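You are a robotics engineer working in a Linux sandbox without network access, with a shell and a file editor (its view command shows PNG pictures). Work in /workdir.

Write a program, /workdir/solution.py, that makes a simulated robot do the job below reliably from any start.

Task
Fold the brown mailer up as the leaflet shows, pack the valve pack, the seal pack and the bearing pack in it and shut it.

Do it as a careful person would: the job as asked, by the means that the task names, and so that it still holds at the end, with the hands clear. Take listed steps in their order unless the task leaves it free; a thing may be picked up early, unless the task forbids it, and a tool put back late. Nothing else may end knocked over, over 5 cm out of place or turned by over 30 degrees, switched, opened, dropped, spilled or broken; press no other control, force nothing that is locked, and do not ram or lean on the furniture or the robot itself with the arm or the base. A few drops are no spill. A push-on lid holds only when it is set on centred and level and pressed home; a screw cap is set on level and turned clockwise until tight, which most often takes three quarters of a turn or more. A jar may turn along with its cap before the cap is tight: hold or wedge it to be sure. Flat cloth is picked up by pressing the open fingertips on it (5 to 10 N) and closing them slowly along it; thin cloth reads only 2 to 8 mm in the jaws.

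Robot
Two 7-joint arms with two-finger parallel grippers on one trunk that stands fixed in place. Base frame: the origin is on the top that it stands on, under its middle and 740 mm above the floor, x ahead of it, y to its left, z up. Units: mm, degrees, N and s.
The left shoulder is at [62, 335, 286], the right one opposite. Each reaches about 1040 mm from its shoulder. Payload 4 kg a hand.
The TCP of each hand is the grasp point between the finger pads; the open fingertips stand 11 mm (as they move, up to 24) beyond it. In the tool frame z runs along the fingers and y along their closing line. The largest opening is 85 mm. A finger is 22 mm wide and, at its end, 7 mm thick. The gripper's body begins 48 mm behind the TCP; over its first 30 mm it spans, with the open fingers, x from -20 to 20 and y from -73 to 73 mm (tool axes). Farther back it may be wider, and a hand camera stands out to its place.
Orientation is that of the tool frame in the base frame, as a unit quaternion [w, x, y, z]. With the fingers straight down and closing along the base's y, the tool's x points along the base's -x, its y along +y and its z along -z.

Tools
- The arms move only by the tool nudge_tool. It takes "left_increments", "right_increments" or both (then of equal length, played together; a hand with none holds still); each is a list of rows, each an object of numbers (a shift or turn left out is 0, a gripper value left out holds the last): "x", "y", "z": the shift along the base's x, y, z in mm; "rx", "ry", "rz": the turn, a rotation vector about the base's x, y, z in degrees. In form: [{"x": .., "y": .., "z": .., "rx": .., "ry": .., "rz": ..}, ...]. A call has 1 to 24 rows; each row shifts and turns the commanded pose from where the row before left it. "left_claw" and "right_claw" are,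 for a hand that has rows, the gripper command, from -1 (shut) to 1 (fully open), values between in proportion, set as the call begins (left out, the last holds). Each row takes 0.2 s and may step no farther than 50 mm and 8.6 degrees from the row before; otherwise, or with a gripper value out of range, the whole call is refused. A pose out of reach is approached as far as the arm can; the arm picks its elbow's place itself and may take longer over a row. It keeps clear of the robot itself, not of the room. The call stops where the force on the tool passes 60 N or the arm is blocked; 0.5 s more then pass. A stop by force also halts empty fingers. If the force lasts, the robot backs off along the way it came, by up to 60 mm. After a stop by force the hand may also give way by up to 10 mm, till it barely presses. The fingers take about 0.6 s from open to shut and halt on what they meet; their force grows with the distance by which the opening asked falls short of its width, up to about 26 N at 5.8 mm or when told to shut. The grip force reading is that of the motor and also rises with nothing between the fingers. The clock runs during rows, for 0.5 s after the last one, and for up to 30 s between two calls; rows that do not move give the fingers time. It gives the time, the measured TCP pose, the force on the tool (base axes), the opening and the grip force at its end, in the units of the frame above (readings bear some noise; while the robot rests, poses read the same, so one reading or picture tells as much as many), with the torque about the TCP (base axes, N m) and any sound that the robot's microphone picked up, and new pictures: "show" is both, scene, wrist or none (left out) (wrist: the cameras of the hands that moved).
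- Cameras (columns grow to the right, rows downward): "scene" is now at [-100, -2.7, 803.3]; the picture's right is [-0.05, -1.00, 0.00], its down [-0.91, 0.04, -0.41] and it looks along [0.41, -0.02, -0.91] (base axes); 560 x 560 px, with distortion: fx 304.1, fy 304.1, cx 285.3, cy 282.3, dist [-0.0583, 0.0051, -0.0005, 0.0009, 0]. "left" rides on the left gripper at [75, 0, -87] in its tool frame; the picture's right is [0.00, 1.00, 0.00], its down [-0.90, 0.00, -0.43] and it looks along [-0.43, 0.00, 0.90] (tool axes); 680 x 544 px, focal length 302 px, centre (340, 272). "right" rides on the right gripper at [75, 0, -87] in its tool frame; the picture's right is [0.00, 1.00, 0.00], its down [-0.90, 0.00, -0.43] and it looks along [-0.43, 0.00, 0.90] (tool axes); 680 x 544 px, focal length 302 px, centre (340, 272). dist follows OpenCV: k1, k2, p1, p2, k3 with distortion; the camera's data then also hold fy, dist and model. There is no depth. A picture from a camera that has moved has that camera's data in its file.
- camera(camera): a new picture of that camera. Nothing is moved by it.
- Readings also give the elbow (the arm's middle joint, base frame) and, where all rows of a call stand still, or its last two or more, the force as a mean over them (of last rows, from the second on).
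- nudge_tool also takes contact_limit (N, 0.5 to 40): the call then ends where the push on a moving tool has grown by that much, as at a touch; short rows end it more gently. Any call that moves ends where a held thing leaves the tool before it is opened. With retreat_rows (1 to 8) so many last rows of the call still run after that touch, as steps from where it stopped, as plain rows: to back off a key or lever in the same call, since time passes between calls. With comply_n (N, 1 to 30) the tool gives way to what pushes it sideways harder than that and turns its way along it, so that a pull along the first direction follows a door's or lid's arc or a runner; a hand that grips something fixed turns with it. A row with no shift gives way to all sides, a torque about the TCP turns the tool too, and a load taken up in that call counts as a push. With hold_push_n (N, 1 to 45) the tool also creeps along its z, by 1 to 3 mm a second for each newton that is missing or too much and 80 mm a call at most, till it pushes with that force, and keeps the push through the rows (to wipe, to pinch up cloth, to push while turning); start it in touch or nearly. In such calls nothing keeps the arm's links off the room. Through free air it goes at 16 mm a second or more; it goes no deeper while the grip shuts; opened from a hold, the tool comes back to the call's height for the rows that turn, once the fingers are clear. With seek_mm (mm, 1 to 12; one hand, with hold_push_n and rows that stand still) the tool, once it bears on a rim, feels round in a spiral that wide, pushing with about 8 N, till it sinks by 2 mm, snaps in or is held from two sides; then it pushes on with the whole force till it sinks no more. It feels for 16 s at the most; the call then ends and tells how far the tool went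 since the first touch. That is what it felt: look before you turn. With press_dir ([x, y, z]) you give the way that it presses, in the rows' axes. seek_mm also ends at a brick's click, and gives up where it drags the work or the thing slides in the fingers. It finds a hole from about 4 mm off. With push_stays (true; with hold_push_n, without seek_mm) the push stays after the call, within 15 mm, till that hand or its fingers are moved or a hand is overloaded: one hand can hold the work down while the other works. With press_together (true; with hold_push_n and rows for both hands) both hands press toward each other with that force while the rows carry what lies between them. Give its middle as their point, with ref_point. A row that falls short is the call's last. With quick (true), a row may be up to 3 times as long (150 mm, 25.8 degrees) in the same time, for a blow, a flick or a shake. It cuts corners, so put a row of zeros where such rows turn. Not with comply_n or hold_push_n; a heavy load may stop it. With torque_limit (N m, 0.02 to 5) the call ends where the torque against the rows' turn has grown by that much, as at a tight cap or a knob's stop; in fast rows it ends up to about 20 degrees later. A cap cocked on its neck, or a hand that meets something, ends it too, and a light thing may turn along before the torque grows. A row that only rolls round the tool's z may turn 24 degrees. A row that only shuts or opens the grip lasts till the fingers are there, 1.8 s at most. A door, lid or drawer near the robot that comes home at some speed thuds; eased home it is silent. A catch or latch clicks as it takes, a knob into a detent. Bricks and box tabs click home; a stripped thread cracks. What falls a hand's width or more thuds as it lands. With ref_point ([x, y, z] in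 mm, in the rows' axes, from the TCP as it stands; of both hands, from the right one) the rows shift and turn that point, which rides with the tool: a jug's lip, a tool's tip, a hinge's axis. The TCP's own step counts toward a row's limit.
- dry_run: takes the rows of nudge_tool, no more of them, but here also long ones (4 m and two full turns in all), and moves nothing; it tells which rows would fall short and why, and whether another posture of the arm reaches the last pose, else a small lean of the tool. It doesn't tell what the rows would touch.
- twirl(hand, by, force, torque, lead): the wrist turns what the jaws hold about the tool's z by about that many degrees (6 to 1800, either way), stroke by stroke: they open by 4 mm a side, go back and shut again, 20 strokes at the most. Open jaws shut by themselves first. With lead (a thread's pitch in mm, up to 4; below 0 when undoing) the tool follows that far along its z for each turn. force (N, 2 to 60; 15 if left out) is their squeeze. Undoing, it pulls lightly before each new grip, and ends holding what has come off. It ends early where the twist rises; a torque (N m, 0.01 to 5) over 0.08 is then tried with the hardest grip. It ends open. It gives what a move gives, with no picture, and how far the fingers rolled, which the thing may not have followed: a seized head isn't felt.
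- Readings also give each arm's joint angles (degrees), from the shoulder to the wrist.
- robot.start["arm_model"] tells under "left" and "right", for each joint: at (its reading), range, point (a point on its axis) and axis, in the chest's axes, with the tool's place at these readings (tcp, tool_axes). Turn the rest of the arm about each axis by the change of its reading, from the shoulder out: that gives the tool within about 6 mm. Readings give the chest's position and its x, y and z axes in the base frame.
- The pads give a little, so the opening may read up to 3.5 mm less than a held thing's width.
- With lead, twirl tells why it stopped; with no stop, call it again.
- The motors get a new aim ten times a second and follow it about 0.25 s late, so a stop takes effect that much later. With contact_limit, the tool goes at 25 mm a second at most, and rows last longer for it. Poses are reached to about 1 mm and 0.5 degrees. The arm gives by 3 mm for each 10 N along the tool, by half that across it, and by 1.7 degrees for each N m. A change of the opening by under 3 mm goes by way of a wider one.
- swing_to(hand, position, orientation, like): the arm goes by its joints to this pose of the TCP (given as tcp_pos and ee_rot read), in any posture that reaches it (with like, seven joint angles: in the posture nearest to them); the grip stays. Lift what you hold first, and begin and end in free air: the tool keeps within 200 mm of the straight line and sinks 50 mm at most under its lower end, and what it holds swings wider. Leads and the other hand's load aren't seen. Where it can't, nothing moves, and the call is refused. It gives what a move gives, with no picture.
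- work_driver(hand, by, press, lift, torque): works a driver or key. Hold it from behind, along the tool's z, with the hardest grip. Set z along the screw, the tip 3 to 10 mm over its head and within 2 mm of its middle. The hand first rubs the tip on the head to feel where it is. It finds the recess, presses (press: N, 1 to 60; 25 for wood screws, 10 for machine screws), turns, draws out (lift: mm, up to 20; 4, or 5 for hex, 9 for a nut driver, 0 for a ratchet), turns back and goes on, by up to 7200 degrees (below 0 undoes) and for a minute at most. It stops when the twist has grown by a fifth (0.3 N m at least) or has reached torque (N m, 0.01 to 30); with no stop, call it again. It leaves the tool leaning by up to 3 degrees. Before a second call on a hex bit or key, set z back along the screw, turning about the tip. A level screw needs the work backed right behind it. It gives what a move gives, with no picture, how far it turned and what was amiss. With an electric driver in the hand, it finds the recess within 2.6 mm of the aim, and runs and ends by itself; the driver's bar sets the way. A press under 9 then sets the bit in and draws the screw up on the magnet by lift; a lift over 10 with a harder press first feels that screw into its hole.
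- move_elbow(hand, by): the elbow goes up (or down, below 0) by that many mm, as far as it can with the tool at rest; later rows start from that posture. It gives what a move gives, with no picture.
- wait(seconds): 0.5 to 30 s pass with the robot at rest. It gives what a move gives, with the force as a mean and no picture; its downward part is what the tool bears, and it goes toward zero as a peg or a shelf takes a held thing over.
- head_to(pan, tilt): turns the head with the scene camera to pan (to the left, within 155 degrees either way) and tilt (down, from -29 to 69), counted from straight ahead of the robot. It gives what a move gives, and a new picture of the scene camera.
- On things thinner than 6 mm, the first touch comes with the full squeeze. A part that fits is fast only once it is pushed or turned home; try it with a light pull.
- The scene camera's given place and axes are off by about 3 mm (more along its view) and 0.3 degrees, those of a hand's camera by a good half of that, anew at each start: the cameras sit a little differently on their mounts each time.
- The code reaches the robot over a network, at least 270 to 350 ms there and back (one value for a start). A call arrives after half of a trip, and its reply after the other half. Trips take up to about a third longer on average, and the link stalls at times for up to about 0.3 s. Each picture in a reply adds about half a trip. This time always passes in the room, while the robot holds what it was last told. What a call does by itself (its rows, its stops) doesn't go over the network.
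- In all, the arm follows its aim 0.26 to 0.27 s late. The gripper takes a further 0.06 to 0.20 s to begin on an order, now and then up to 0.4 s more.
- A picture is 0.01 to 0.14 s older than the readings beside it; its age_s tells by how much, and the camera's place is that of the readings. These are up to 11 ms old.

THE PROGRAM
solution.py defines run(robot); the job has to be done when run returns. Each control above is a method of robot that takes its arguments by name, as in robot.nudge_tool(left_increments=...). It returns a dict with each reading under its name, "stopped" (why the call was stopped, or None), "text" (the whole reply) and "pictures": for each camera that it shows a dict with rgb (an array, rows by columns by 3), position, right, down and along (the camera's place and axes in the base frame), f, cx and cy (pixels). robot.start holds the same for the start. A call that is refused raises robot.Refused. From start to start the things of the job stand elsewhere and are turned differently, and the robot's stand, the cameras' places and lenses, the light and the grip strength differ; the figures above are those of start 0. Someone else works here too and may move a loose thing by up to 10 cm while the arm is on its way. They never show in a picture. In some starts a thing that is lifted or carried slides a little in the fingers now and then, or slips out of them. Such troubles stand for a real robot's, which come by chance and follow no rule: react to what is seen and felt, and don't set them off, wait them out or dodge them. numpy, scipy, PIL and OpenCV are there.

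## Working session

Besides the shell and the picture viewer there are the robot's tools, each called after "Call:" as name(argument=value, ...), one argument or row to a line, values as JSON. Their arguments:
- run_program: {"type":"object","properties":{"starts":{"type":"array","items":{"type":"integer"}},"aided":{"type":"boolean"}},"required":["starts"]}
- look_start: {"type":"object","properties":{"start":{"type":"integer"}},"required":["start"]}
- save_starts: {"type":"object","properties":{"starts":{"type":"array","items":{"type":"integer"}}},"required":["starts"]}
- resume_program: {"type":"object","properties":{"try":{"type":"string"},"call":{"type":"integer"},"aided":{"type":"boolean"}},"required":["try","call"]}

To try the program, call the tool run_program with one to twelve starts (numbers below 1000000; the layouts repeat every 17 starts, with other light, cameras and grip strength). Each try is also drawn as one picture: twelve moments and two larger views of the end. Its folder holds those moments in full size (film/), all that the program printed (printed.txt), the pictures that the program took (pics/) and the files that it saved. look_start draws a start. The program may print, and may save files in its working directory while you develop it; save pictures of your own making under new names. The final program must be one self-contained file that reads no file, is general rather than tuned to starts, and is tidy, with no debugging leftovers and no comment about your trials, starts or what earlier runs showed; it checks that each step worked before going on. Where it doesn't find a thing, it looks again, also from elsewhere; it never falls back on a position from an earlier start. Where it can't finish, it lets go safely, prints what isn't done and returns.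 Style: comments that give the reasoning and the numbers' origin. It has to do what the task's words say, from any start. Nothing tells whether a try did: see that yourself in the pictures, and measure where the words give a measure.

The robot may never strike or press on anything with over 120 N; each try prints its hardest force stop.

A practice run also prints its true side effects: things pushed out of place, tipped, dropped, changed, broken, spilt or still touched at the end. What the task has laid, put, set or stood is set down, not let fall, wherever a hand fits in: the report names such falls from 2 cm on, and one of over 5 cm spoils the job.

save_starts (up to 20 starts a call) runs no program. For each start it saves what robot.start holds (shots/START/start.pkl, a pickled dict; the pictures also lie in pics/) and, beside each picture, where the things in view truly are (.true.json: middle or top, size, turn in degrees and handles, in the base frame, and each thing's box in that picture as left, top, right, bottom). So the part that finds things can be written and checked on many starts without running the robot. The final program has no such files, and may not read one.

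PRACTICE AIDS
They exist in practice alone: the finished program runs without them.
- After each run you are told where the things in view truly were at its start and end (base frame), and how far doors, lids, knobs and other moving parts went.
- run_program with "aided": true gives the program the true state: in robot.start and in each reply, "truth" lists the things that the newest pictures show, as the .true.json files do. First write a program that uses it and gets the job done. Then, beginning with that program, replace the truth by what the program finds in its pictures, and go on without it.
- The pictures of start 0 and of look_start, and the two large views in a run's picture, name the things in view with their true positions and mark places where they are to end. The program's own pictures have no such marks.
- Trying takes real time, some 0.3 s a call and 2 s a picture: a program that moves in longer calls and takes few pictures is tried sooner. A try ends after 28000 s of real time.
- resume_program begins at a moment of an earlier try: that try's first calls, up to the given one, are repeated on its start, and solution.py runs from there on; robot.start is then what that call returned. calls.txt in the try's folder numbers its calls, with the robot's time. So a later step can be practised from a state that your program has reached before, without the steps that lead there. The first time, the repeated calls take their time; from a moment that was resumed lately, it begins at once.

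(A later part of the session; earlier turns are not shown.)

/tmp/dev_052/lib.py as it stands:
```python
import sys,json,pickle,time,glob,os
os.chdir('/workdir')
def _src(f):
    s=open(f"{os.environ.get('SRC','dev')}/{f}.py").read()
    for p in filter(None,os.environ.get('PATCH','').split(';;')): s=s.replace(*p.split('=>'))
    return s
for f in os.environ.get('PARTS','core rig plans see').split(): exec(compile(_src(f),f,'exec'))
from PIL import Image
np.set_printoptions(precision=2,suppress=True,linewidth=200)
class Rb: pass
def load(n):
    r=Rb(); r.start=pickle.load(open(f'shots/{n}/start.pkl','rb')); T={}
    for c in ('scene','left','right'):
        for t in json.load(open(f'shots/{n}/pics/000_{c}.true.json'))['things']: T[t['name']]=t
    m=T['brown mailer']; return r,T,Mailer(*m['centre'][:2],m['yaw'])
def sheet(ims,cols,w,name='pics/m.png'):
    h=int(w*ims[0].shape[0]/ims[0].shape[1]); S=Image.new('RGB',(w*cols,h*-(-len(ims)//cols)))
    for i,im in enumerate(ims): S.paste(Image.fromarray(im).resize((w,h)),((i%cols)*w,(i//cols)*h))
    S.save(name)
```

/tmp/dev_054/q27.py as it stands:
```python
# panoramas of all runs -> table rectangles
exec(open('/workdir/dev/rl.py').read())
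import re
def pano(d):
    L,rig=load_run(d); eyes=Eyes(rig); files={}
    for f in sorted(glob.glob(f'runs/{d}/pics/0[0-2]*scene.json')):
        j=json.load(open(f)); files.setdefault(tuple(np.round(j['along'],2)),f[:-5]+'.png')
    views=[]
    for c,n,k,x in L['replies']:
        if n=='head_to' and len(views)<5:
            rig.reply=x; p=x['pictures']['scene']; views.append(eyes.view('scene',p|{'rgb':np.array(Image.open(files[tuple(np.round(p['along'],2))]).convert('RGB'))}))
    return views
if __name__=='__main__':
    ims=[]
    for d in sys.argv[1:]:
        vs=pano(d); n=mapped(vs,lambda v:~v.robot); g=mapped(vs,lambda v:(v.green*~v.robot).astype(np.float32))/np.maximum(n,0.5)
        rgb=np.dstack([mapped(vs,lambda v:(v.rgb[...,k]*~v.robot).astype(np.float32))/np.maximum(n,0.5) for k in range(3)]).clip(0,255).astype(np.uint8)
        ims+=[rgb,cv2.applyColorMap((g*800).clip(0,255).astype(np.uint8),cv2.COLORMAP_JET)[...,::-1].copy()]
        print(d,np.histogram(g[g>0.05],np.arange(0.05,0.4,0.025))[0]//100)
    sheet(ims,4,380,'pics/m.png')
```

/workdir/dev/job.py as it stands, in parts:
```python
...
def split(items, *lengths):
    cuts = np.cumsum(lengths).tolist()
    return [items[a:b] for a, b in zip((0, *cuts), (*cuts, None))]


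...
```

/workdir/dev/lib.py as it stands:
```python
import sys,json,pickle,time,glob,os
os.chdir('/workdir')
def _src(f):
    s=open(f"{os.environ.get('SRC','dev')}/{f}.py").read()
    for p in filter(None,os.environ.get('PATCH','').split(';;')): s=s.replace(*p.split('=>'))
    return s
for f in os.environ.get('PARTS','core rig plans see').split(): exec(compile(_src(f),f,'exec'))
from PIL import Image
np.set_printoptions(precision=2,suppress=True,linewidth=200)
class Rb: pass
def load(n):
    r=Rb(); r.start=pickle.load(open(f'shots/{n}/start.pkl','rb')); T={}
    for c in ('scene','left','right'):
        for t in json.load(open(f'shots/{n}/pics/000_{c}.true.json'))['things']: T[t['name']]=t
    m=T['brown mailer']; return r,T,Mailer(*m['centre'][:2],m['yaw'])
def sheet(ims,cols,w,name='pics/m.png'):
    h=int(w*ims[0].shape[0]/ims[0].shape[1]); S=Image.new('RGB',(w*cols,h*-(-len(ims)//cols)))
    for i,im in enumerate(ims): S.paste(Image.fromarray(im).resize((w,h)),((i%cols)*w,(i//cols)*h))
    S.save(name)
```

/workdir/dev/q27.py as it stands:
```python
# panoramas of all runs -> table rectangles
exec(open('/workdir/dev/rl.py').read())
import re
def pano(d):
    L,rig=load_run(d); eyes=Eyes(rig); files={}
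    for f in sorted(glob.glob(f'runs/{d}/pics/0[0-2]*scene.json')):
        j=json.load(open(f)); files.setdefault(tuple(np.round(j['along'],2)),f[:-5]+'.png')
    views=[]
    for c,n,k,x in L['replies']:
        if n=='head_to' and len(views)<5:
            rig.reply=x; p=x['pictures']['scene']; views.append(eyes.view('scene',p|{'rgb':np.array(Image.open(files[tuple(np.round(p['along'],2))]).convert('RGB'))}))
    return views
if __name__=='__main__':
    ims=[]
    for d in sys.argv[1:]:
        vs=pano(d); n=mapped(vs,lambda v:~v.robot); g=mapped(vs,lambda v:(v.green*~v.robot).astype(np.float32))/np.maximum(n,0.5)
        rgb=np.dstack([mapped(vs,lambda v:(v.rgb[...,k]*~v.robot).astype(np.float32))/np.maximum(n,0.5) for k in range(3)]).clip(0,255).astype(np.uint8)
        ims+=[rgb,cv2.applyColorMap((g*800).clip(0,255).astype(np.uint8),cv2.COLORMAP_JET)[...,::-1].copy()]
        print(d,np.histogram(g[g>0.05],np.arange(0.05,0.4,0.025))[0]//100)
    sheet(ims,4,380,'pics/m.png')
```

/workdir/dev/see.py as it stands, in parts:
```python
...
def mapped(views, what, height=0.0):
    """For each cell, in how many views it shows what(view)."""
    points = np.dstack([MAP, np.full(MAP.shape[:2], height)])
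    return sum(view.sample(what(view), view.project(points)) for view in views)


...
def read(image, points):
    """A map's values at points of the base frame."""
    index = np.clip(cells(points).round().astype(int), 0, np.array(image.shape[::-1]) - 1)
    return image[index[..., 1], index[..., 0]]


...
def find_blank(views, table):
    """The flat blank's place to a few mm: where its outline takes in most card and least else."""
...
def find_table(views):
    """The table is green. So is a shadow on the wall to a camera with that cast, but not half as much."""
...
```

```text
truly, at the end (base frame, mm): brown mailer middle [349.0, 0.0, 2.0], turned 90.0 degrees; valve pack middle [348.0, 523.0, 10.0], turned 34.0 degrees; brown mailer inside top [345.0, 0.0, 3.0], turned 90.0 degrees; seal pack middle [344.0, -500.0, 9.0], turned 149.0 degrees; brown mailer right inner wall middle [348.0, 160.0, 77.0], turned to 52.4 degrees (shut 90.0, open 0.0); brown mailer left inner wall middle [350.0, -168.0, 73.0], turned to 49.4 degrees (shut 90.0, open 0.0); brown mailer left lid wing middle [262.0, -121.0, 129.0], turned to -0.3 degrees (shut 90.0, open 0.0); brown mailer right lid wing middle [261.0, 120.0, 129.0], turned to 0.3 degrees (shut 90.0, open 0.0); brown mailer right wall top middle [348.0, 160.0, 44.0], turned to 1.3 degrees (shut 90.0, open 0.0); brown mailer left wall top middle [350.0, -163.0, 40.0], turned to 1.0 degrees (shut 90.0, open 0.0); brown mailer left front ear middle [394.0, -112.0, 37.0], turned to 75.2 degrees (shut 90.0, open 0.0); brown mailer right front ear middle [393.0, 113.0, 37.0], turned to 74.2 degrees (shut 90.0, open 0.0); brown mailer right outer wall middle [348.0, 133.0, 22.0], turned to 39.8 degrees (shut 90.0, open 0.0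); brown mailer left outer wall middle [350.0, -134.0, 20.0], turned to 34.9 degrees (shut 90.0, open 0.0); brown mailer left back ear middle [306.0, -113.0, 37.0], turned to 75.3 degrees (shut 90.0, open 0.0); brown mailer tuck flap middle [248.0, 0.0, 220.0], turned to 0.0 degrees (shut 90.0, open 0.0)
truly, parts that move: brown mailer left front ear turns from 90 (shut) to 0 (open) degrees: -0 at the start, -9.8 to 142.5 on the way, 75.2 at the end; brown mailer left inner wall turns from 90 (shut) to 0 (open) degrees: 0 at the start, 0 to 103.4 on the way, 49.4 at the end; brown mailer left wall top turns from 90 (shut) to 0 (open) degrees: 0 at the start, -1.4 to 10.3 on the way, 1 at the end; brown mailer left outer wall turns from 90 (shut) to 0 (open) degrees: 0 at the start, -1.4 to 94.1 on the way, 34.9 at the end; brown mailer front wall turns from 90 (shut) to 0 (open) degrees: 0 at the start, -38.4 to 139.6 on the way, 77.7 at the end; brown mailer left back ear turns from 90 (shut) to 0 (open) degrees: 0 at the start, -0.7 to 151.9 on the way, 75.3 at the end; brown mailer right front ear turns from 90 (shut) to 0 (open) degrees: -0 at the start, -9.8 to 140.5 on the way, 74.2 at the end; brown mailer back wall turns from 90 (shut) to 0 (open) degrees: 0 at the start, -0.1 to 137.1 on the way, 78.9 at the end
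Stopped: an inner wall does not stay in its slots. Not done: roll the inner walls into their slots; pack the three packs; fold the lid's wings and tuck flap; shut the lid.
roll_1 !!(the long walls were not drawn upright)@339 drag roll_1 !!(the other hand has lost its hold)@366 roll_1 !!(the other hand has lost its hold)@382 stand_back [387 770s] cpu 133

start 76: the program ran to its end; ended at 808 s after 422 calls; force stops 0; side effects: none; picture: runs/055_start76/film.png
truly, at the start (base frame, mm): brown mailer middle [278.0, -13.0, 2.0], turned 74.0 degrees; valve pack middle [287.0, -349.0, 10.0], turned -115.0 degrees; brown mailer inside top [274.0, -12.0, 3.0], turned 74.0 degrees; seal pack middle [51.0, -211.0, 9.0], turned 180.0 degrees; bearing pack middle [319.0, 338.0, 9.0], turned -44.0 degrees; brown mailer right front ear middle [407.0, 91.0, 2.0], turned to -0.0 degrees (shut 90.0, open 0.0); brown mailer left front ear middle [334.0, -169.0, 2.0], turned to -0.0 degrees (shut 90.0, open 0.0); brown mailer right wall top middle [325.0, 155.0, 2.0], turned to 0.0 degrees (shut 90.0, open 0.0); brown mailer right inner wall middle [334.0, 189.0, 2.0], turned to 0.0 degrees (shut 90.0, open 0.0); brown mailer right outer wall middle [316.0, 122.0, 2.0], turned to 0.0 degrees (shut 90.0, open 0.0); brown mailer front wall middle [372.0, -39.0, 2.0], turned to 0.0 degrees (shut 90.0, open 0.0); brown mailer left inner wall middle [221.0, -214.0, 2.0], turned to 0.0 degrees (shut 90.0, open 0.0); brown mailer left wall top middle [230.0, -181.0, 2.0], turned to 0.0 degrees (shut 90.0, open 0.0); brown mailer left outer wall middle [240.0, -148.0, 2.0], turned to 0.0 degrees (shut 90.0, open 0.0); brown mailer right back ear middle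 [221.0, 143.0, 2.0], turned to 0.0 degrees (shut 90.0, open 0.0); brown mailer back wall middle [183.0, 14.0, 2.0], turned to -0.0 degrees (shut 90.0, open 0.0)
truly, at the end (base frame, mm): brown mailer middle [343.0, -1.0, 2.0], turned 90.0 degrees; brown mailer right wall top middle [343.0, 104.0, 64.0], turned to 92.6 degrees (shut 90.0, open 0.0); brown mailer left wall top middle [344.0, -106.0, 65.0], turned to 87.5 degrees (shut 90.0, open 0.0); brown mailer right front ear middle [379.0, 104.0, 31.0], turned to 89.6 degrees (shut 90.0, open 0.0); brown mailer left front ear middle [380.0, -106.0, 31.0], turned to 89.6 degrees (shut 90.0, open 0.0); brown mailer right outer wall middle [343.0, 108.0, 33.0], turned to 89.6 degrees (shut 90.0, open 0.0); brown mailer left outer wall middle [344.0, -109.0, 33.0], turned to 89.6 degrees (shut 90.0, open 0.0); brown mailer right inner wall middle [343.0, 101.0, 33.0], turned to 86.7 degrees (shut 90.0, open 0.0); brown mailer left inner wall middle [344.0, -102.0, 34.0], turned to 91.8 degrees (shut 90.0, open 0.0); brown mailer left lid wing middle [338.0, -94.0, 39.0], turned to 98.6 degrees (shut 90.0, open 0.0); brown mailer right back ear middle [304.0, 104.0, 34.0], turned to 89.6 degrees (shut 90.0, open 0.0); brown mailer lid middle [337.0, -1.0, 62.0], turned to 96.0 degrees (shut 90.0, open 0.0); brown mailer front wall middle [409.0, 0.0, 33.0], turned to 90.9 degrees (shut 90.0, open 0.0); brown mailer tuck flap middle [404.0, -1.0, 32.0], turned to 83.1 degrees (shut 90.0, open 0.0); brown mailer back wall middle [274.0, -1.0, 33.0], turned to 86.0 degrees (shut 90.0, open 0.0)
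truly, parts that move: brown mailer right front ear turns from 90 (shut) to 0 (open) degrees: -0 at the start, -5.8 to 142.7 on the way, 89.6 at the end; brown mailer left front ear turns from 90 (shut) to 0 (open) degrees: -0 at the start, -5.8 to 145 on the way, 89.6 at the end; brown mailer right wall top turns from 90 (shut) to 0 (open) degrees: 0 at the start, -0.7 to 94.5 on the way, 92.6 at the end; brown mailer right inner wall turns from 90 (shut) to 0 (open) degrees: 0 at the start, 0 to 138.2 on the way, 86.7 at the end; brown mailer right outer wall turns from 90 (shut) to 0 (open) degrees: 0 at the start, -1.1 to 95.1 on the way, 89.6 at the end; brown mailer front wall turns from 90 (shut) to 0 (open) degrees: 0 at the start, -37.2 to 137.6 on the way, 90.9 at the end; brown mailer left inner wall turns from 90 (shut) to 0 (open) degrees: 0 at the start, 0 to 137.5 on the way, 91.8 at the end; brown mailer left wall top turns from 90 (shut) to 0 (open) degrees: 0 at the start, -1.5 to 87.9 on the way, 87.5 at the end
carry_seal_berths carry_bearing_berths fold_wing_1 fold_wing_-1 bend_tuck_folding push_lid shut stand_back [422 808s] cpu 109

start 78: the program ran to its end; ended at 35 s after 17 calls; force stops 0; side effects: none; picture: runs/055_start78/film.png
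truly, at the start (base frame, mm): brown mailer middle [186.0, -153.0, 2.0], turned -85.0 degrees; valve pack middle [43.0, 184.0, 10.0], turned -46.0 degrees; brown mailer inside top [189.0, -153.0, 3.0], turned -85.0 degrees; seal pack middle [245.0, 156.0, 9.0], turned 175.0 degrees; bearing pack middle [254.0, -447.0, 9.0], turned -15.0 degrees; brown mailer left lid wing middle [370.0, -16.0, 2.0], turned to 0.0 degrees (shut 90.0, open 0.0); brown mailer left back ear middle [270.0, -10.0, 2.0], turned to 0.0 degrees (shut 90.0, open 0.0); brown mailer lid middle [379.0, -136.0, 2.0], turned to -0.0 degrees (shut 90.0, open 0.0); brown mailer tuck flap middle [472.0, -128.0, 2.0], turned to -0.0 degrees (shut 90.0, open 0.0); brown mailer back wall middle [283.0, -145.0, 2.0], turned to -0.0 degrees (shut 90.0, open 0.0); brown mailer left outer wall middle [173.0, -14.0, 2.0], turned to 0.0 degrees (shut 90.0, open 0.0); brown mailer left wall top middle [170.0, 21.0, 2.0], turned to 0.0 degrees (shut 90.0, open 0.0); brown mailer left inner wall middle [167.0, 55.0, 2.0], turned to 0.0 degrees (shut 90.0, open 0.0); brown mailer right lid wing middle [392.0, -256.0, 2.0], turned to 0.0 degrees (shut 90.0, open 0.0); leaflet middle [602.0, -231.0, 133.0], turned -93.0 degrees; brown mailer right back ear middle [294.0, -279.0, 2.0], turned to 0.0 degrees (shut 90.0, open 0.0)
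truly, at the end (base frame, mm): brown mailer middle [186.0, -153.0, 2.0], turned -85.0 degrees; valve pack middle [43.0, 184.0, 10.0], turned -46.0 degrees; brown mailer inside top [189.0, -153.0, 3.0], turned -85.0 degrees; seal pack middle [245.0, 156.0, 9.0], turned 175.0 degrees; bearing pack middle [254.0, -447.0, 9.0], turned -15.0 degrees
truly, parts that move: brown mailer left lid wing turns from 90 (shut) to 0 (open) degrees: 0 at the start, 0 to 0 on the way, 0 at the end; brown mailer left back ear turns from 90 (shut) to 0 (open) degrees: 0 at the start, 0 to 0 on the way, 0 at the end; brown mailer lid turns from 90 (shut) to 0 (open) degrees: -0 at the start, -0 to -0 on the way, -0 at the end; brown mailer tuck flap turns from 90 (shut) to 0 (open) degrees: -0 at the start, -0 to -0 on the way, -0 at the end; brown mailer back wall turns from 90 (shut) to 0 (open) degrees: -0 at the start, -0 to -0 on the way, -0 at the end; brown mailer left outer wall turns from 90 (shut) to 0 (open) degrees: 0 at the start, 0 to 0 on the way, 0 at the end; brown mailer left wall top turns from 90 (shut) to 0 (open) degrees: 0 at the start, 0 to 0 on the way, 0 at the end; brown mailer left inner wall turns from 90 (shut) to 0 (open) degrees: 0 at the start, 0 to 0 on the way, 0 at the end
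Stopped: the mailer is not in sight. Not done: raise the front and back walls; fold the ears in; raise the outer walls; roll the inner walls into their slots; pack the three packs; fold the lid's wings and tuck flap; shut the lid.
 [17 34s] cpu 2

start 79: the program ran to its end; ended at 886 s after 435 calls; force stops 0; side effects: none; picture: runs/055_start79/film.png
truly, at the start (base frame, mm): brown mailer middle [233.0, -239.0, 2.0], turned 81.0 degrees; valve pack middle [247.0, -588.0, 10.0], turned -51.0 degrees; brown mailer inside top [229.0, -238.0, 3.0], turned 81.0 degrees; seal pack middle [-7.0, -600.0, 9.0], turned 140.0 degrees; bearing pack middle [121.0, 103.0, 9.0], turned 162.0 degrees; brown mailer left front ear middle [307.0, -387.0, 2.0], turned to -0.0 degrees (shut 90.0, open 0.0); brown mailer left inner wall middle [200.0, -445.0, 2.0], turned to 0.0 degrees (shut 90.0, open 0.0); brown mailer left wall top middle [205.0, -411.0, 2.0], turned to 0.0 degrees (shut 90.0, open 0.0); brown mailer right front ear middle [349.0, -121.0, 2.0], turned to -0.0 degrees (shut 90.0, open 0.0); brown mailer left outer wall middle [211.0, -377.0, 2.0], turned to 0.0 degrees (shut 90.0, open 0.0); brown mailer front wall middle [329.0, -254.0, 2.0], turned to 0.0 degrees (shut 90.0, open 0.0); brown mailer right inner wall middle [266.0, -32.0, 2.0], turned to 0.0 degrees (shut 90.0, open 0.0); brown mailer right wall top middle [260.0, -66.0, 2.0], turned to 0.0 degrees (shut 90.0, open 0.0); brown mailer right outer wall middle [255.0, -101.0, 2.0], turned to 0.0 degrees (shut 90.0, open 0.0)
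truly, at the end (base frame, mm): brown mailer middle [339.0, 2.0, 2.0], turned 91.0 degrees; brown mailer right wall top middle [336.0, 108.0, 65.0], turned to 82.9 degrees (shut 90.0, open 0.0); brown mailer left wall top middle [341.0, -103.0, 65.0], turned to 85.6 degrees (shut 90.0, open 0.0); brown mailer right front ear middle [372.0, 108.0, 31.0], turned to 89.6 degrees (shut 90.0, open 0.0); brown mailer left front ear middle [377.0, -102.0, 31.0], turned to 89.6 degrees (shut 90.0, open 0.0); brown mailer right outer wall middle [336.0, 111.0, 33.0], turned to 89.6 degrees (shut 90.0, open 0.0); brown mailer left outer wall middle [341.0, -106.0, 33.0], turned to 89.6 degrees (shut 90.0, open 0.0); brown mailer right inner wall middle [336.0, 104.0, 34.0], turned to 96.4 degrees (shut 90.0, open 0.0); brown mailer left inner wall middle [341.0, -99.0, 34.0], turned to 93.7 degrees (shut 90.0, open 0.0); brown mailer right lid wing middle [331.0, 97.0, 39.0], turned to 96.3 degrees (shut 90.0, open 0.0); brown mailer left lid wing middle [335.0, -92.0, 39.0], turned to 97.8 degrees (shut 90.0, open 0.0); brown mailer right back ear middle [297.0, 107.0, 34.0], turned to 89.6 degrees (shut 90.0, open 0.0); brown mailer lid middle [332.0, 2.0, 62.0], turned to 96.6 degrees (shut 90.0, open 0.0); brown mailer front wall middle [405.0, 4.0, 33.0], turned to 90.8 degrees (shut 90.0, open 0.0); brown mailer tuck flap middle [399.0, 4.0, 32.0], turned to 82.4 degrees (shut 90.0, open 0.0); brown mailer back wall middle [270.0, 1.0, 33.0], turned to 85.4 degrees (shut 90.0, open 0.0)
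truly, parts that move: brown mailer left front ear turns from 90 (shut) to 0 (open) degrees: -0 at the start, -3 to 146.1 on the way, 89.6 at the end; brown mailer left inner wall turns from 90 (shut) to 0 (open) degrees: 0 at the start, 0 to 137.5 on the way, 93.7 at the end; brown mailer left wall top turns from 90 (shut) to 0 (open) degrees: 0 at the start, -1.4 to 87 on the way, 85.6 at the end; brown mailer right front ear turns from 90 (shut) to 0 (open) degrees: -0 at the start, -3 to 143.4 on the way, 89.6 at the end; brown mailer left outer wall turns from 90 (shut) to 0 (open) degrees: 0 at the start, -1.9 to 96.8 on the way, 89.6 at the end; brown mailer front wall turns from 90 (shut) to 0 (open) degrees: 0 at the start, -39.1 to 136 on the way, 90.8 at the end; brown mailer right inner wall turns from 90 (shut) to 0 (open) degrees: 0 at the start, 0 to 139.8 on the way, 96.4 at the end; brown mailer right wall top turns from 90 (shut) to 0 (open) degrees: 0 at the start, -1.4 to 83.8 on the way, 82.9 at the end
carry_seal_berths carry_bearing_berths fold_wing_1 fold_wing_-1 bend_tuck_folding push_lid shut stand_back [435 886s] cpu 111

start 81: the program ran to its end; ended at 734 s after 402 calls; force stops 0; side effects: none; picture: runs/055_start81/film.png
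truly, at the start (base frame, mm): brown mailer middle [244.0, 449.0, 2.0], turned -147.0 degrees; valve pack middle [528.0, 603.0, 10.0], turned -179.0 degrees; brown mailer inside top [246.0, 446.0, 3.0], turned -147.0 degrees; seal pack middle [533.0, 455.0, 9.0], turned 157.0 degrees; bearing pack middle [167.0, 127.0, 9.0], turned -71.0 degrees; brown mailer left inner wall middle [420.0, 562.0, 2.0], turned to 0.0 degrees (shut 90.0, open 0.0); brown mailer left wall top middle [391.0, 544.0, 2.0], turned to 0.0 degrees (shut 90.0, open 0.0); brown mailer left back ear middle [409.0, 441.0, 2.0], turned to 0.0 degrees (shut 90.0, open 0.0); brown mailer left outer wall middle [361.0, 525.0, 2.0], turned to 0.0 degrees (shut 90.0, open 0.0); brown mailer left lid wing middle [451.0, 350.0, 2.0], turned to 0.0 degrees (shut 90.0, open 0.0); brown mailer left front ear middle [305.0, 604.0, 2.0], turned to -0.0 degrees (shut 90.0, open 0.0); brown mailer back wall middle [297.0, 367.0, 2.0], turned to -0.0 degrees (shut 90.0, open 0.0); leaflet middle [591.0, 112.0, 133.0], turned -123.0 degrees; brown mailer lid middle [349.0, 286.0, 2.0], turned to -0.0 degrees (shut 90.0, open 0.0); brown mailer front wall middle [191.0, 532.0, 2.0], turned to 0.0 degrees (shut 90.0, open 0.0); brown mailer tuck flap middle [399.0, 208.0, 2.0], turned to -0.0 degrees (shut 90.0, open 0.0)
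truly, at the end (base frame, mm): brown mailer middle [345.0, 237.0, 2.0], turned 66.0 degrees; valve pack middle [326.0, 186.0, 13.0], turned 156.0 degrees; brown mailer inside top [341.0, 238.0, 3.0], turned 66.0 degrees; seal pack middle [371.0, 285.0, 12.0], turned 156.0 degrees; bearing pack middle [91.0, 108.0, 9.0], turned -94.0 degrees; brown mailer tuck flap middle [283.0, 264.0, 222.0], turned to -0.0 degrees (shut 90.0, open 0.0); brown mailer lid middle [284.0, 264.0, 130.0], turned to -0.5 degrees (shut 90.0, open 0.0); brown mailer right lid wing middle [333.0, 374.0, 131.0], turned to -1.4 degrees (shut 90.0, open 0.0); brown mailer right wall top middle [388.0, 333.0, 65.0], turned to 87.6 degrees (shut 90.0, open 0.0); brown mailer front wall middle [405.0, 210.0, 33.0], turned to 91.2 degrees (shut 90.0, open 0.0); leaflet middle [591.0, 112.0, 133.0], turned -123.0 degrees; brown mailer right inner wall middle [387.0, 329.0, 34.0], turned to 91.8 degrees (shut 90.0, open 0.0); brown mailer left lid wing middle [235.0, 154.0, 131.0], turned to 0.0 degrees (shut 90.0, open 0.0); brown mailer right outer wall middle [389.0, 336.0, 33.0], turned to 89.6 degrees (shut 90.0, open 0.0); brown mailer left wall top middle [302.0, 141.0, 65.0], turned to 85.2 degrees (shut 90.0, open 0.0); brown mailer back wall middle [284.0, 264.0, 33.0], turned to 90.1 degrees (shut 90.0, open 0.0)
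truly, parts that move: brown mailer left inner wall turns from 90 (shut) to 0 (open) degrees: 0 at the start, 0 to 135.3 on the way, 94.1 at the end; brown mailer left wall top turns from 90 (shut) to 0 (open) degrees: 0 at the start, -1.3 to 85.5 on the way, 85.2 at the end; brown mailer left back ear turns from 90 (shut) to 0 (open) degrees: 0 at the start, 0 to 148.2 on the way, 89.6 at the end; brown mailer left outer wall turns from 90 (shut) to 0 (open) degrees: 0 at the start, 0 to 95.3 on the way, 89.6 at the end; brown mailer left lid wing turns from 90 (shut) to 0 (open) degrees: 0 at the start, 0 to 1 on the way, 0 at the end; brown mailer left front ear turns from 90 (shut) to 0 (open) degrees: -0 at the start, -4.4 to 145.5 on the way, 89.6 at the end; brown mailer back wall turns from 90 (shut) to 0 (open) degrees: -0 at the start, -0.1 to 137.7 on the way, 90.1 at the end; brown mailer lid turns from 90 (shut) to 0 (open) degrees: -0 at the start, -0.6 to 2.6 on the way, -0.5 at the end
Stopped: no arm can move the bearing pack. Not done: pack the three packs; fold the lid's wings and tuck flap; shut the lid.
bend_outer_lifting_-1 roll_1 roll_-1 carry_valve_berths carry_seal_berths carry_bearing_berths !!(no arm can move the bearing pack)@401 stand_back [402 734s] cpu 119

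start 83: the program ran to its end; ended at 665 s after 324 calls; force stops 0; side effects: spares mailer right side is still touched; spares mailer right roll is still touched; spares mailer right inner is still touched; picture: runs/055_start83/film.png
truly, at the start (base frame, mm): brown mailer middle [289.0, 193.0, 2.0], turned 108.0 degrees; valve pack middle [64.0, -148.0, 10.0], turned 146.0 degrees; brown mailer inside top [285.0, 192.0, 3.0], turned 108.0 degrees; seal pack middle [316.0, -118.0, 9.0], turned -1.0 degrees; bearing pack middle [224.0, 497.0, 9.0], turned 122.0 degrees; brown mailer left outer wall middle [332.0, 60.0, 2.0], turned to 0.0 degrees (shut 90.0, open 0.0); brown mailer left wall top middle [343.0, 27.0, 2.0], turned to 0.0 degrees (shut 90.0, open 0.0); brown mailer left front ear middle [422.0, 95.0, 2.0], turned to -0.0 degrees (shut 90.0, open 0.0); brown mailer left inner wall middle [353.0, -6.0, 2.0], turned to 0.0 degrees (shut 90.0, open 0.0); brown mailer left back ear middle [238.0, 35.0, 2.0], turned to 0.0 degrees (shut 90.0, open 0.0); brown mailer front wall middle [382.0, 223.0, 2.0], turned to 0.0 degrees (shut 90.0, open 0.0); brown mailer back wall middle [196.0, 163.0, 2.0], turned to -0.0 degrees (shut 90.0, open 0.0); brown mailer left lid wing middle [139.0, 19.0, 2.0], turned to 0.0 degrees (shut 90.0, open 0.0); brown mailer lid middle [104.0, 134.0, 2.0], turned to -0.0 degrees (shut 90.0, open 0.0); brown mailer right front ear middle [340.0, 351.0, 2.0], turned to -0.0 degrees (shut 90.0, open 0.0); brown mailer right outer wall middle [246.0, 327.0, 2.0], turned to 0.0 degrees (shut 90.0, open 0.0)
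truly, at the end (base frame, mm): brown mailer middle [537.0, 254.0, 148.0], turned 171.0 degrees; valve pack middle [-230.0, -115.0, 10.0], turned -36.0 degrees; seal pack middle [320.0, 556.0, 9.0], turned 42.0 degrees; bearing pack middle [224.0, 497.0, 9.0], turned 122.0 degrees; brown mailer right inner wall middle [442.0, 240.0, 291.0], turned to 104.5 degrees (shut 90.0, open 0.0); brown mailer right wall top middle [444.0, 270.0, 295.0], turned to 2.3 degrees (shut 90.0, open 0.0); brown mailer right outer wall middle [463.0, 267.0, 266.0], turned to -1.1 degrees (shut 90.0, open 0.0); brown mailer right front ear middle [510.0, 221.0, 269.0], turned to 73.8 degrees (shut 90.0, open 0.0); brown mailer right back ear middle [433.0, 233.0, 215.0], turned to 78.8 degrees (shut 90.0, open 0.0); brown mailer right lid wing middle [365.0, 157.0, 191.0], turned to -1.2 degrees (shut 90.0, open 0.0); brown mailer front wall middle [595.0, 215.0, 189.0], turned to 73.6 degrees (shut 90.0, open 0.0); brown mailer back wall middle [469.0, 235.0, 107.0], turned to 72.1 degrees (shut 90.0, open 0.0); brown mailer lid middle [430.0, 148.0, 90.0], turned to -0.6 degrees (shut 90.0, open 0.0); brown mailer tuck flap middle [392.0, 65.0, 74.0], turned to 0.1 degrees (shut 90.0, open 0.0); brown mailer left front ear middle [634.0, 202.0, 77.0], turned to 68.9 degrees (shut 90.0, open 0.0); brown mailer left back ear middle [553.0, 214.0, 24.0], turned to 68.7 degrees (shut 90.0, open 0.0)
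truly, parts that move: brown mailer left outer wall turns from 90 (shut) to 0 (open) degrees: 0 at the start, -2.1 to 95.7 on the way, 31.5 at the end; brown mailer left wall top turns from 90 (shut) to 0 (open) degrees: 0 at the start, -1.6 to 9.1 on the way, 0.7 at the end; brown mailer left front ear turns from 90 (shut) to 0 (open) degrees: -0 at the start, -1.9 to 141.3 on the way, 68.9 at the end; brown mailer left inner wall turns from 90 (shut) to 0 (open) degrees: 0 at the start, 0 to 107.4 on the way, 51.1 at the end; brown mailer left back ear turns from 90 (shut) to 0 (open) degrees: 0 at the start, -0.7 to 151.1 on the way, 68.7 at the end; brown mailer front wall turns from 90 (shut) to 0 (open) degrees: 0 at the start, -39 to 135.3 on the way, 73.6 at the end; brown mailer back wall turns from 90 (shut) to 0 (open) degrees: -0 at the start, -1 to 137.7 on the way, 72.1 at the end; brown mailer left lid wing turns from 90 (shut) to 0 (open) degrees: 0 at the start, 0 to 1.1 on the way, 1 at the end
Stopped: an inner wall does not stay in its slots. Not done: roll the inner walls into their slots; pack the three packs; fold the lid's wings and tuck flap; shut the lid.
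stand_back roll_1 !!(the arms find no way to work together)@309 stand_back roll_1 !!(the arms find no way to work together)@316 stand_back stand_back [324 665s] cpu 146

start 84: the program ran to its end; ended at 900 s after 470 calls; force stops 0; side effects: none; picture: runs/055_start84/film.png
truly, at the start (base frame, mm): brown mailer middle [249.0, -282.0, 2.0], turned 110.0 degrees; valve pack middle [200.0, -694.0, 10.0], turned 46.0 degrees; brown mailer inside top [245.0, -284.0, 3.0], turned 110.0 degrees; seal pack middle [29.0, -637.0, 9.0], turned 75.0 degrees; bearing pack middle [257.0, 51.0, 9.0], turned 77.0 degrees; brown mailer right front ear middle [293.0, -122.0, 2.0], turned to -0.0 degrees (shut 90.0, open 0.0); brown mailer right inner wall middle [176.0, -86.0, 2.0], turned to 0.0 degrees (shut 90.0, open 0.0); brown mailer right wall top middle [188.0, -118.0, 2.0], turned to 0.0 degrees (shut 90.0, open 0.0); brown mailer right outer wall middle [200.0, -151.0, 2.0], turned to 0.0 degrees (shut 90.0, open 0.0); brown mailer front wall middle [341.0, -248.0, 2.0], turned to 0.0 degrees (shut 90.0, open 0.0); brown mailer left front ear middle [386.0, -375.0, 2.0], turned to -0.0 degrees (shut 90.0, open 0.0); brown mailer left inner wall middle [322.0, -478.0, 2.0], turned to 0.0 degrees (shut 90.0, open 0.0); brown mailer left wall top middle [310.0, -446.0, 2.0], turned to 0.0 degrees (shut 90.0, open 0.0); brown mailer left outer wall middle [298.0, -414.0, 2.0], turned to 0.0 degrees (shut 90.0, open 0.0); brown mailer left back ear middle [205.0, -442.0, 2.0], turned to 0.0 degrees (shut 90.0, open 0.0); brown mailer right back ear middle [111.0, -189.0, 2.0], turned to 0.0 degrees (shut 90.0, open 0.0)
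truly, at the end (base frame, mm): brown mailer middle [339.0, -4.0, 2.0], turned 92.0 degrees; brown mailer left wall top middle [342.0, -109.0, 65.0], turned to 88.2 degrees (shut 90.0, open 0.0); brown mailer right wall top middle [336.0, 101.0, 64.0], turned to 92.6 degrees (shut 90.0, open 0.0); brown mailer left front ear middle [378.0, -108.0, 31.0], turned to 89.6 degrees (shut 90.0, open 0.0); brown mailer right front ear middle [372.0, 102.0, 31.0], turned to 89.6 degrees (shut 90.0, open 0.0); brown mailer left outer wall middle [342.0, -112.0, 33.0], turned to 89.6 degrees (shut 90.0, open 0.0); brown mailer left inner wall middle [342.0, -105.0, 34.0], turned to 91.2 degrees (shut 90.0, open 0.0); brown mailer left lid wing middle [338.0, -97.0, 39.0], turned to 98.4 degrees (shut 90.0, open 0.0); brown mailer right outer wall middle [336.0, 105.0, 33.0], turned to 89.6 degrees (shut 90.0, open 0.0); brown mailer right inner wall middle [336.0, 97.0, 33.0], turned to 86.8 degrees (shut 90.0, open 0.0); brown mailer lid middle [335.0, -4.0, 62.0], turned to 94.6 degrees (shut 90.0, open 0.0); brown mailer front wall middle [405.0, -2.0, 33.0], turned to 90.8 degrees (shut 90.0, open 0.0); brown mailer tuck flap middle [401.0, -2.0, 32.0], turned to 84.6 degrees (shut 90.0, open 0.0); brown mailer back wall middle [271.0, -6.0, 33.0], turned to 87.4 degrees (shut 90.0, open 0.0)
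truly, parts that move: brown mailer right front ear turns from 90 (shut) to 0 (open) degrees: -0 at the start, -4.3 to 142 on the way, 89.6 at the end; brown mailer right inner wall turns from 90 (shut) to 0 (open) degrees: 0 at the start, 0 to 139.7 on the way, 86.8 at the end; brown mailer right wall top turns from 90 (shut) to 0 (open) degrees: 0 at the start, -1.3 to 94.4 on the way, 92.6 at the end; brown mailer right outer wall turns from 90 (shut) to 0 (open) degrees: 0 at the start, -1.9 to 94.5 on the way, 89.6 at the end; brown mailer front wall turns from 90 (shut) to 0 (open) degrees: 0 at the start, -38.4 to 136.8 on the way, 90.8 at the end; brown mailer left front ear turns from 90 (shut) to 0 (open) degrees: -0 at the start, -4.3 to 146.7 on the way, 89.6 at the end; brown mailer left inner wall turns from 90 (shut) to 0 (open) degrees: 0 at the start, 0 to 139.5 on the way, 91.2 at the end; brown mailer left wall top turns from 90 (shut) to 0 (open) degrees: 0 at the start, -1.5 to 89.2 on the way, 88.2 at the end
!!(the bearing pack is not in the hand)@356 carry_bearing_berths fold_wing_1 fold_wing_-1 bend_tuck_folding push_lid shut stand_back [470 900s] cpu 103
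```

```bash
cd /workdir; grep -c . runs/055_start78/log.txt; ls runs/055_start78/pics | head -40 | tr '\n' ' '; for d in runs/055*; do echo $d; grep '!!' $d/log.txt | cut -c1-150; done; cat > dev/q36.py <<'EOF'
exec(open('/workdir/dev/q27.py').read().split("if __name__")[0])
ims=[]
for d in sys.argv[1:]:
    vs=pano(d); n=mapped(vs,lambda v:~v.robot); g=mapped(vs,lambda v:(v.green*~v.robot).astype(np.float32))/np.maximum(n,0.5)
    rgb=np.dstack([mapped(vs,lambda v:(v.rgb[...,k]*~v.robot).astype(np.float32))/np.maximum(n,0.5) for k in range(3)]).clip(0,255).astype(np.uint8)
    T=find_table(vs); print(d,T and (T.middle,T.half,T.yaw),T and find_blank(vs,T))
    print(np.histogram(g[n>0.5],np.arange(-0.05,0.3,0.02))[0]//100)
    ims+=[rgb,cv2.applyColorMap((g*800).clip(0,255).astype(np.uint8),cv2.COLORMAP_JET)[...,::-1].copy(),(np.dstack([mapped(vs,lambda v:v.card&~v.hidden),mapped(vs,lambda v:v.table&~v.robot),mapped(vs,lambda v:v.yellow)])*100).clip(0,255).astype(np.uint8)]
    v=vs[-1]; print('table rgb',v.rgb[200,100],v.green[200,100],'warm hist',np.histogram(v.warm,np.arange(-0.4,0.4,0.05))[0]//1000)
sheet(ims,3,480,'pics/m.png')
EOF
python3 dev/q36.py 055_start78
```

```text
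0
000_left.json 000_left.png 000_right.json 000_right.png 000_scene.json 000_scene.png 002_scene.json 002_scene.png 003_scene.json 003_scene.png 004_scene.json 004_scene.png 005_scene.json 005_scene.png 006_scene.json 006_scene.png 008_left.json 008_left.png 009_right.json 009_right.png 010_scene.json 010_scene.png 011_scene.json 011_scene.png 012_scene.json 012_scene.png 013_scene.json 013_scene.png 014_scene.json 014_scene.png 016_left.json 016_left.png 017_right.json 017_right.png runs/055_start68
  !! Slip the valve pack is not in the hand [285 554s]
runs/055_start71
runs/055_start72
  !! Slip the seal pack is not in the hand [325 619s]
runs/055_start73
  !! Slip stopped in row 8 (right hand): the arm was blocked (upper arm on something outside); the commanded pose is now the measured one [189 384s]
  !! Slip stopped in row 3 (left hand): the held thing left the tool; the commanded pose is now the measured one [354 667s]
runs/055_start74
runs/055_start75
  !! Slip the box has slipped from under the other hand [308 632s]
  !! Slip the long walls were not drawn upright [339 692s]
  !! Slip the other hand has lost its hold [366 734s]
  !! Slip the other hand has lost its hold [382 757s]
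runs/055_start76
runs/055_start78
runs/055_start79
runs/055_start81
  !! Trouble no arm can move the bearing pack [401 729s]
runs/055_start83
  !! Slip no edge was felt [204 422s]
  !! Slip the box has slipped from under the other hand [294 568s]
  !! Slip the arms find no way to work together [302 587s]
  !! Slip the arms find no way to work together [309 611s]
  !! Slip the arms find no way to work together [316 634s]
runs/055_start84
  !! Slip the bearing pack is not in the hand [356 674s]
055_start78 None None
[   0    0 2884    0    0    0    0    0    0    0    0    0    0    0    0    0    0]
table rgb [251 251 251] 1.3592888e-05 warm hist [  0   0   0   0   0   0   0 156 156   0   0   0   0   0   0]
```

View /workdir/pics/m.png

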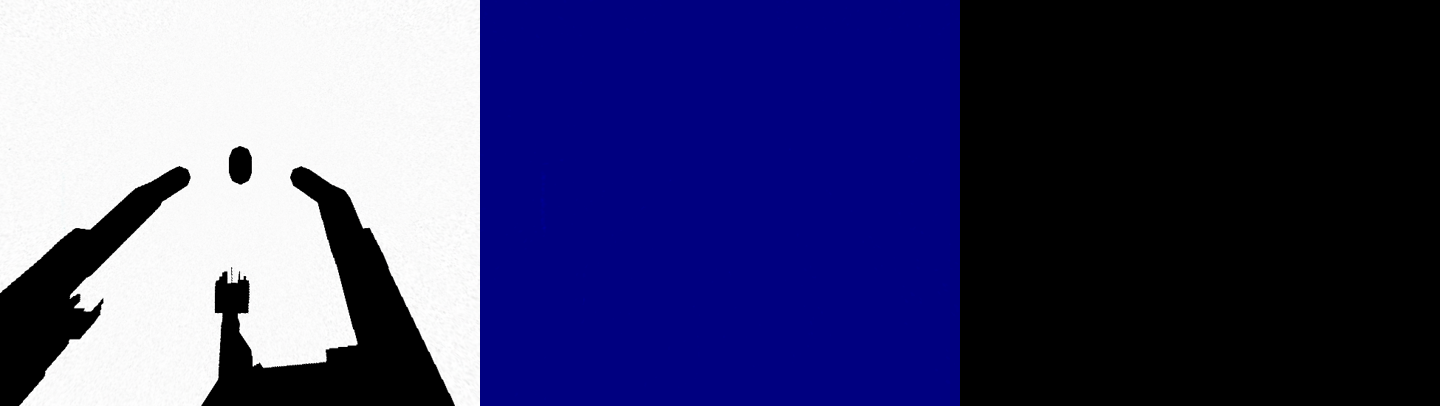

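```bash
cd /workdir; python3 - <<'EOF'
exec(open('/workdir/dev/lib2.py').read())
fs=sorted(glob.glob('runs/055_start78/pics/*.png'))
for f in fs: a=np.array(Image.open(f).convert('RGB')); print(f[-13:],a.mean((0,1)).round(),a.std().round(1),end=' | ')
sheet([cv2.resize(np.array(Image.open(f).convert('RGB')),(400,360)) for f in fs[:5]+fs[8:11]]+[cv2.resize(np.array(Image.open('runs/055_start78/film.png').convert('RGB')),(400,360))],5,380,'pics/m.png')
print(open('runs/055_start78/pics/000_scene.json').read()[:700])
EOF
```

```text
/000_left.png [118. 131. 109.] 69.7 | 000_right.png [108. 136. 128.] 68.7 | 000_scene.png [251. 251. 251.] 6.6 | 002_scene.png [251. 251. 251.] 6.3 | 003_scene.png [251. 251. 251.] 6.9 | 004_scene.png [251. 251. 251.] 6.6 | 005_scene.png [251. 251. 251.] 6.9 | 006_scene.png [251. 251. 251.] 6.8 | /008_left.png [128. 143. 123.] 73.9 | 009_right.png [121. 141. 133.] 72.5 | 010_scene.png [251. 251. 251.] 6.3 | 011_scene.png [251. 251. 251.] 6.9 | 012_scene.png [251. 251. 251.] 6.6 | 013_scene.png [251. 251. 251.] 6.8 | 014_scene.png [251. 251. 251.] 7.2 | /016_left.png [129. 146. 129.] 73.3 | 017_right.png [130. 145. 136.] 71.5 | {"position": [-107.8, -12.5, 798.3], "right": [-0.2317, -0.9728, 0.0], "down": [-0.9167, 0.2183, -0.3345], "along": [0.3254, -0.0775, -0.9424], "f": 278.0, "cx": 285.3, "cy": 282.3, "fy": 278.0, "dist": [-0.0583, 0.0051, -0.0005, 0.0009, 0], "model": "radial", "age_s": 0.099}
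```

View /workdir/pics/m.png

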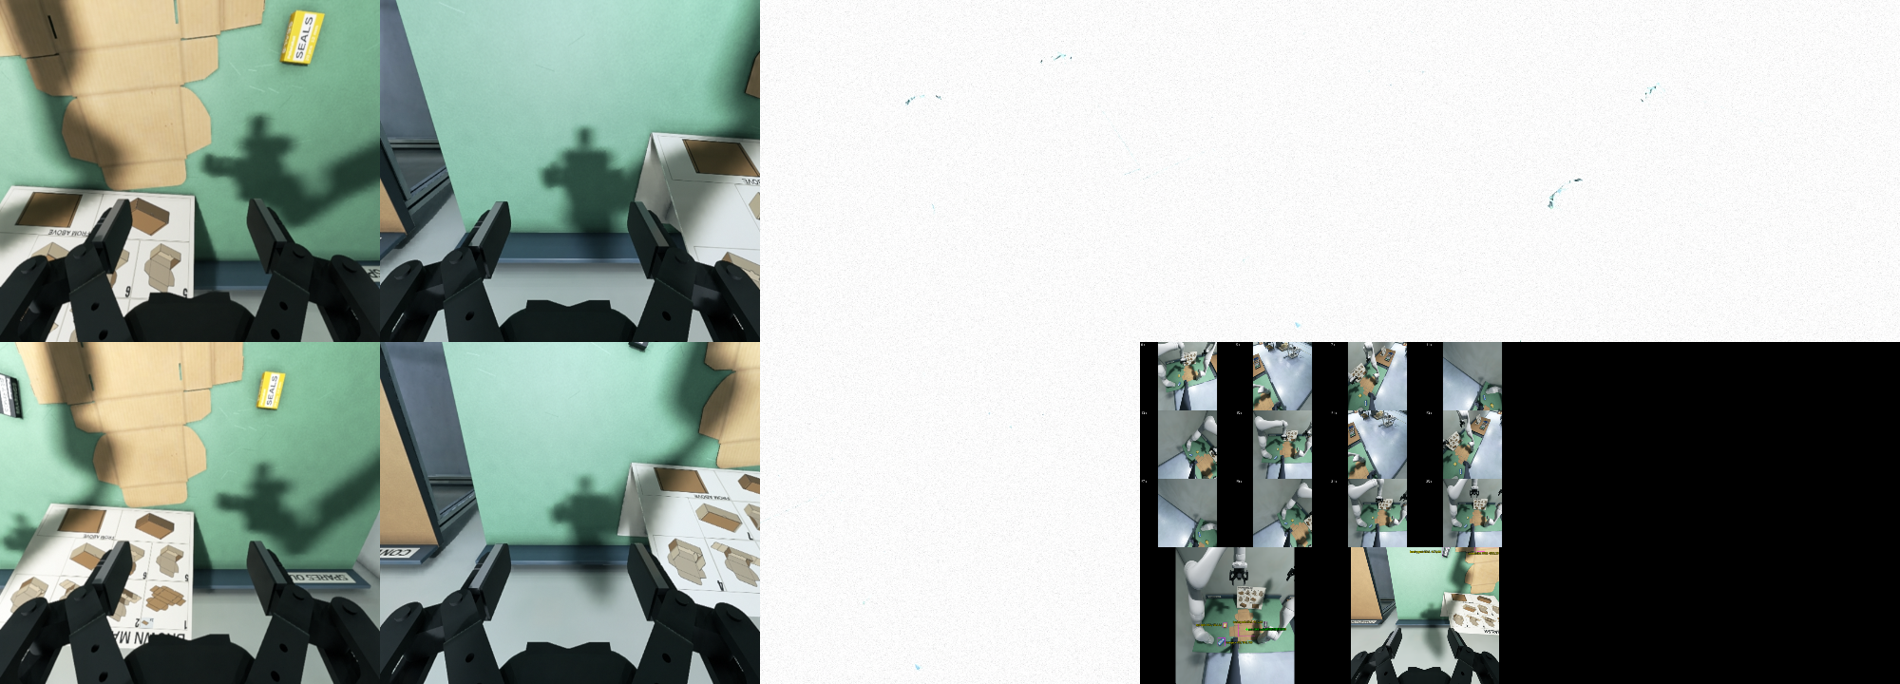

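Call:
save_starts(
  starts=[78,500,501,502,503,504,505,506,507,508,509,510,511,512,513,514,515,516,517,518],
)

```text
shots/78: start.pkl, pics/000_scene.true.json, pics/000_right.true.json, pics/000_left.true.json
shots/500: start.pkl, pics/000_scene.true.json, pics/000_right.true.json, pics/000_left.true.json
shots/501: start.pkl, pics/000_scene.true.json, pics/000_right.true.json, pics/000_left.true.json
shots/502: start.pkl, pics/000_scene.true.json, pics/000_right.true.json, pics/000_left.true.json
shots/503: start.pkl, pics/000_scene.true.json, pics/000_right.true.json, pics/000_left.true.json
shots/504: start.pkl, pics/000_scene.true.json, pics/000_right.true.json, pics/000_left.true.json
shots/505: start.pkl, pics/000_scene.true.json, pics/000_right.true.json, pics/000_left.true.json
shots/506: start.pkl, pics/000_scene.true.json, pics/000_right.true.json, pics/000_left.true.json
shots/507: start.pkl, pics/000_scene.true.json, pics/000_right.true.json, pics/000_left.true.json
shots/508: start.pkl, pics/000_scene.true.json, pics/000_right.true.json, pics/000_left.true.json
shots/509: start.pkl, pics/000_scene.true.json, pics/000_right.true.json, pics/000_left.true.json
shots/510: start.pkl, pics/000_scene.true.json, pics/000_right.true.json, pics/000_left.true.json
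shots/511: start.pkl, pics/000_scene.true.json, pics/000_right.true.json, pics/000_left.true.json
shots/512: start.pkl, pics/000_scene.true.json, pics/000_right.true.json, pics/000_left.true.json
shots/513: start.pkl, pics/000_scene.true.json, pics/000_right.true.json, pics/000_left.true.json
shots/514: start.pkl, pics/000_scene.true.json, pics/000_right.true.json, pics/000_left.true.json
shots/515: start.pkl, pics/000_scene.true.json, pics/000_right.true.json, pics/000_left.true.json
shots/516: start.pkl, pics/000_scene.true.json, pics/000_right.true.json, pics/000_left.true.json
shots/517: start.pkl, pics/000_scene.true.json, pics/000_right.true.json, pics/000_left.true.json
shots/518: start.pkl, pics/000_scene.true.json, pics/000_right.true.json, pics/000_left.true.json
```

```bash
cd /workdir; cat > dev/q37.py <<'EOF'
import pickle,glob,numpy as np,sys
for n in sys.argv[1:]:
    s=pickle.load(open(f'/workdir/shots/{n}/start.pkl','rb')); print(n,[(int(s['pictures'][c]['rgb'].mean()),int(s['pictures'][c]['rgb'].std())) for c in ('scene','left','right')],end='; ')
EOF
python3 dev/q37.py 78 $(seq 500 518)
```

```text
78 [(250, 6), (119, 69), (123, 68)]; 500 [(152, 58), (142, 75), (139, 80)]; 501 [(148, 58), (157, 79), (132, 73)]; 502 [(141, 61), (125, 70), (116, 66)]; 503 [(176, 62), (122, 71), (156, 75)]; 504 [(144, 53), (129, 73), (139, 79)]; 505 [(163, 61), (152, 80), (138, 75)]; 506 [(117, 44), (115, 63), (131, 70)]; 507 [(147, 57), (153, 77), (144, 77)]; 508 [(133, 52), (161, 81), (147, 85)]; 509 [(143, 56), (132, 70), (126, 74)]; 510 [(141, 58), (174, 85), (134, 75)]; 511 [(137, 54), (141, 74), (120, 71)]; 512 [(133, 53), (144, 77), (136, 76)]; 513 [(157, 53), (167, 83), (155, 86)]; 514 [(168, 59), (155, 80), (165, 82)]; 515 [(141, 52), (136, 72), (139, 70)]; 516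 [(171, 60), (129, 70), (132, 68)]; 517 [(134, 55), (120, 64), (140, 79)]; 518 [(157, 60), (154, 79), (140, 77)]; 
```

```bash
cd /workdir; cat dev/q22.py; python3 dev/q22.py 'roll 1' 1 30 055_start75 055_start83 055_start68 | cut -c1-200
```

```text
# compact print of the log after the n-th line that starts with a label
import sys,re
label,n,count=sys.argv[1],int(sys.argv[2]),int(sys.argv[3])
for d in sys.argv[4:]:
    L=open(f'/workdir/runs/{d}/log.txt').read().split('\n'); idx=[i for i,l in enumerate(L) if l.startswith(label)]
    if len(idx)<n: continue
    i=idx[n-1]; j=next((k for k in range(i+1,len(L)) if L[k][:1] not in ' '),len(L)); part=L[i+1:j]
    w=max([k for k,l in enumerate(part) if l.startswith('  way')],default=0); out=[]
    for l in part[w:][:count]:
        l=re.sub(r'\[(\d+) \d+s\]',r'\1',l); l=re.sub(r' (n\d+ cpu [\d.]+|edges \d+ stray [\d.]+)','',l); l=re.sub(r'\. ?(?=[ \]])','',l); l=re.sub(r'\s+',' ',l).replace('[ ','[').replace('stopped in ','STOP ').replace('the force on the tool','F')
        out.append(l.strip()[:150])
    print('==',d,'|',' | '.join(out))
== 055_start75 | way291 24 left lean(45,-8,-v)@[197 -8 55] hold lean(-0,-0,+u)@[-97 0 48] | look294 (344,-6,90) shift 1 o+=46 i+=49 o-=47 i-=57~3 | 295 r[-116 4 64] F[-0.9 -0.5 5.5] w79.7 | 296 r[-109
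== 055_start83 | way274 25 left lean(45,-8,-v)@[193 -8 55] hold lean(-0,-0,+u)@[-97 0 48] | look277 (339,-4,89) shift 1 o+=46 i+=54 o-=45 i-=54~6 | 278 r[-117 3 66] F[-0.5 -0.6 5.8] w84.5 | 279 r[-110
== 055_start68 | way225 25 left lean(45,-8,-v)@[192 -8 60] hold lean(-0,-0,+u)@[-97 0 48] | look228 (344,-4,90) shift 1 o+=46 i+=51 o-=48~3 i-=56~5 | 229 r[-117 2 65] F[-0.6 -0.5 5.1] w87.2 | 230 r[-1
```

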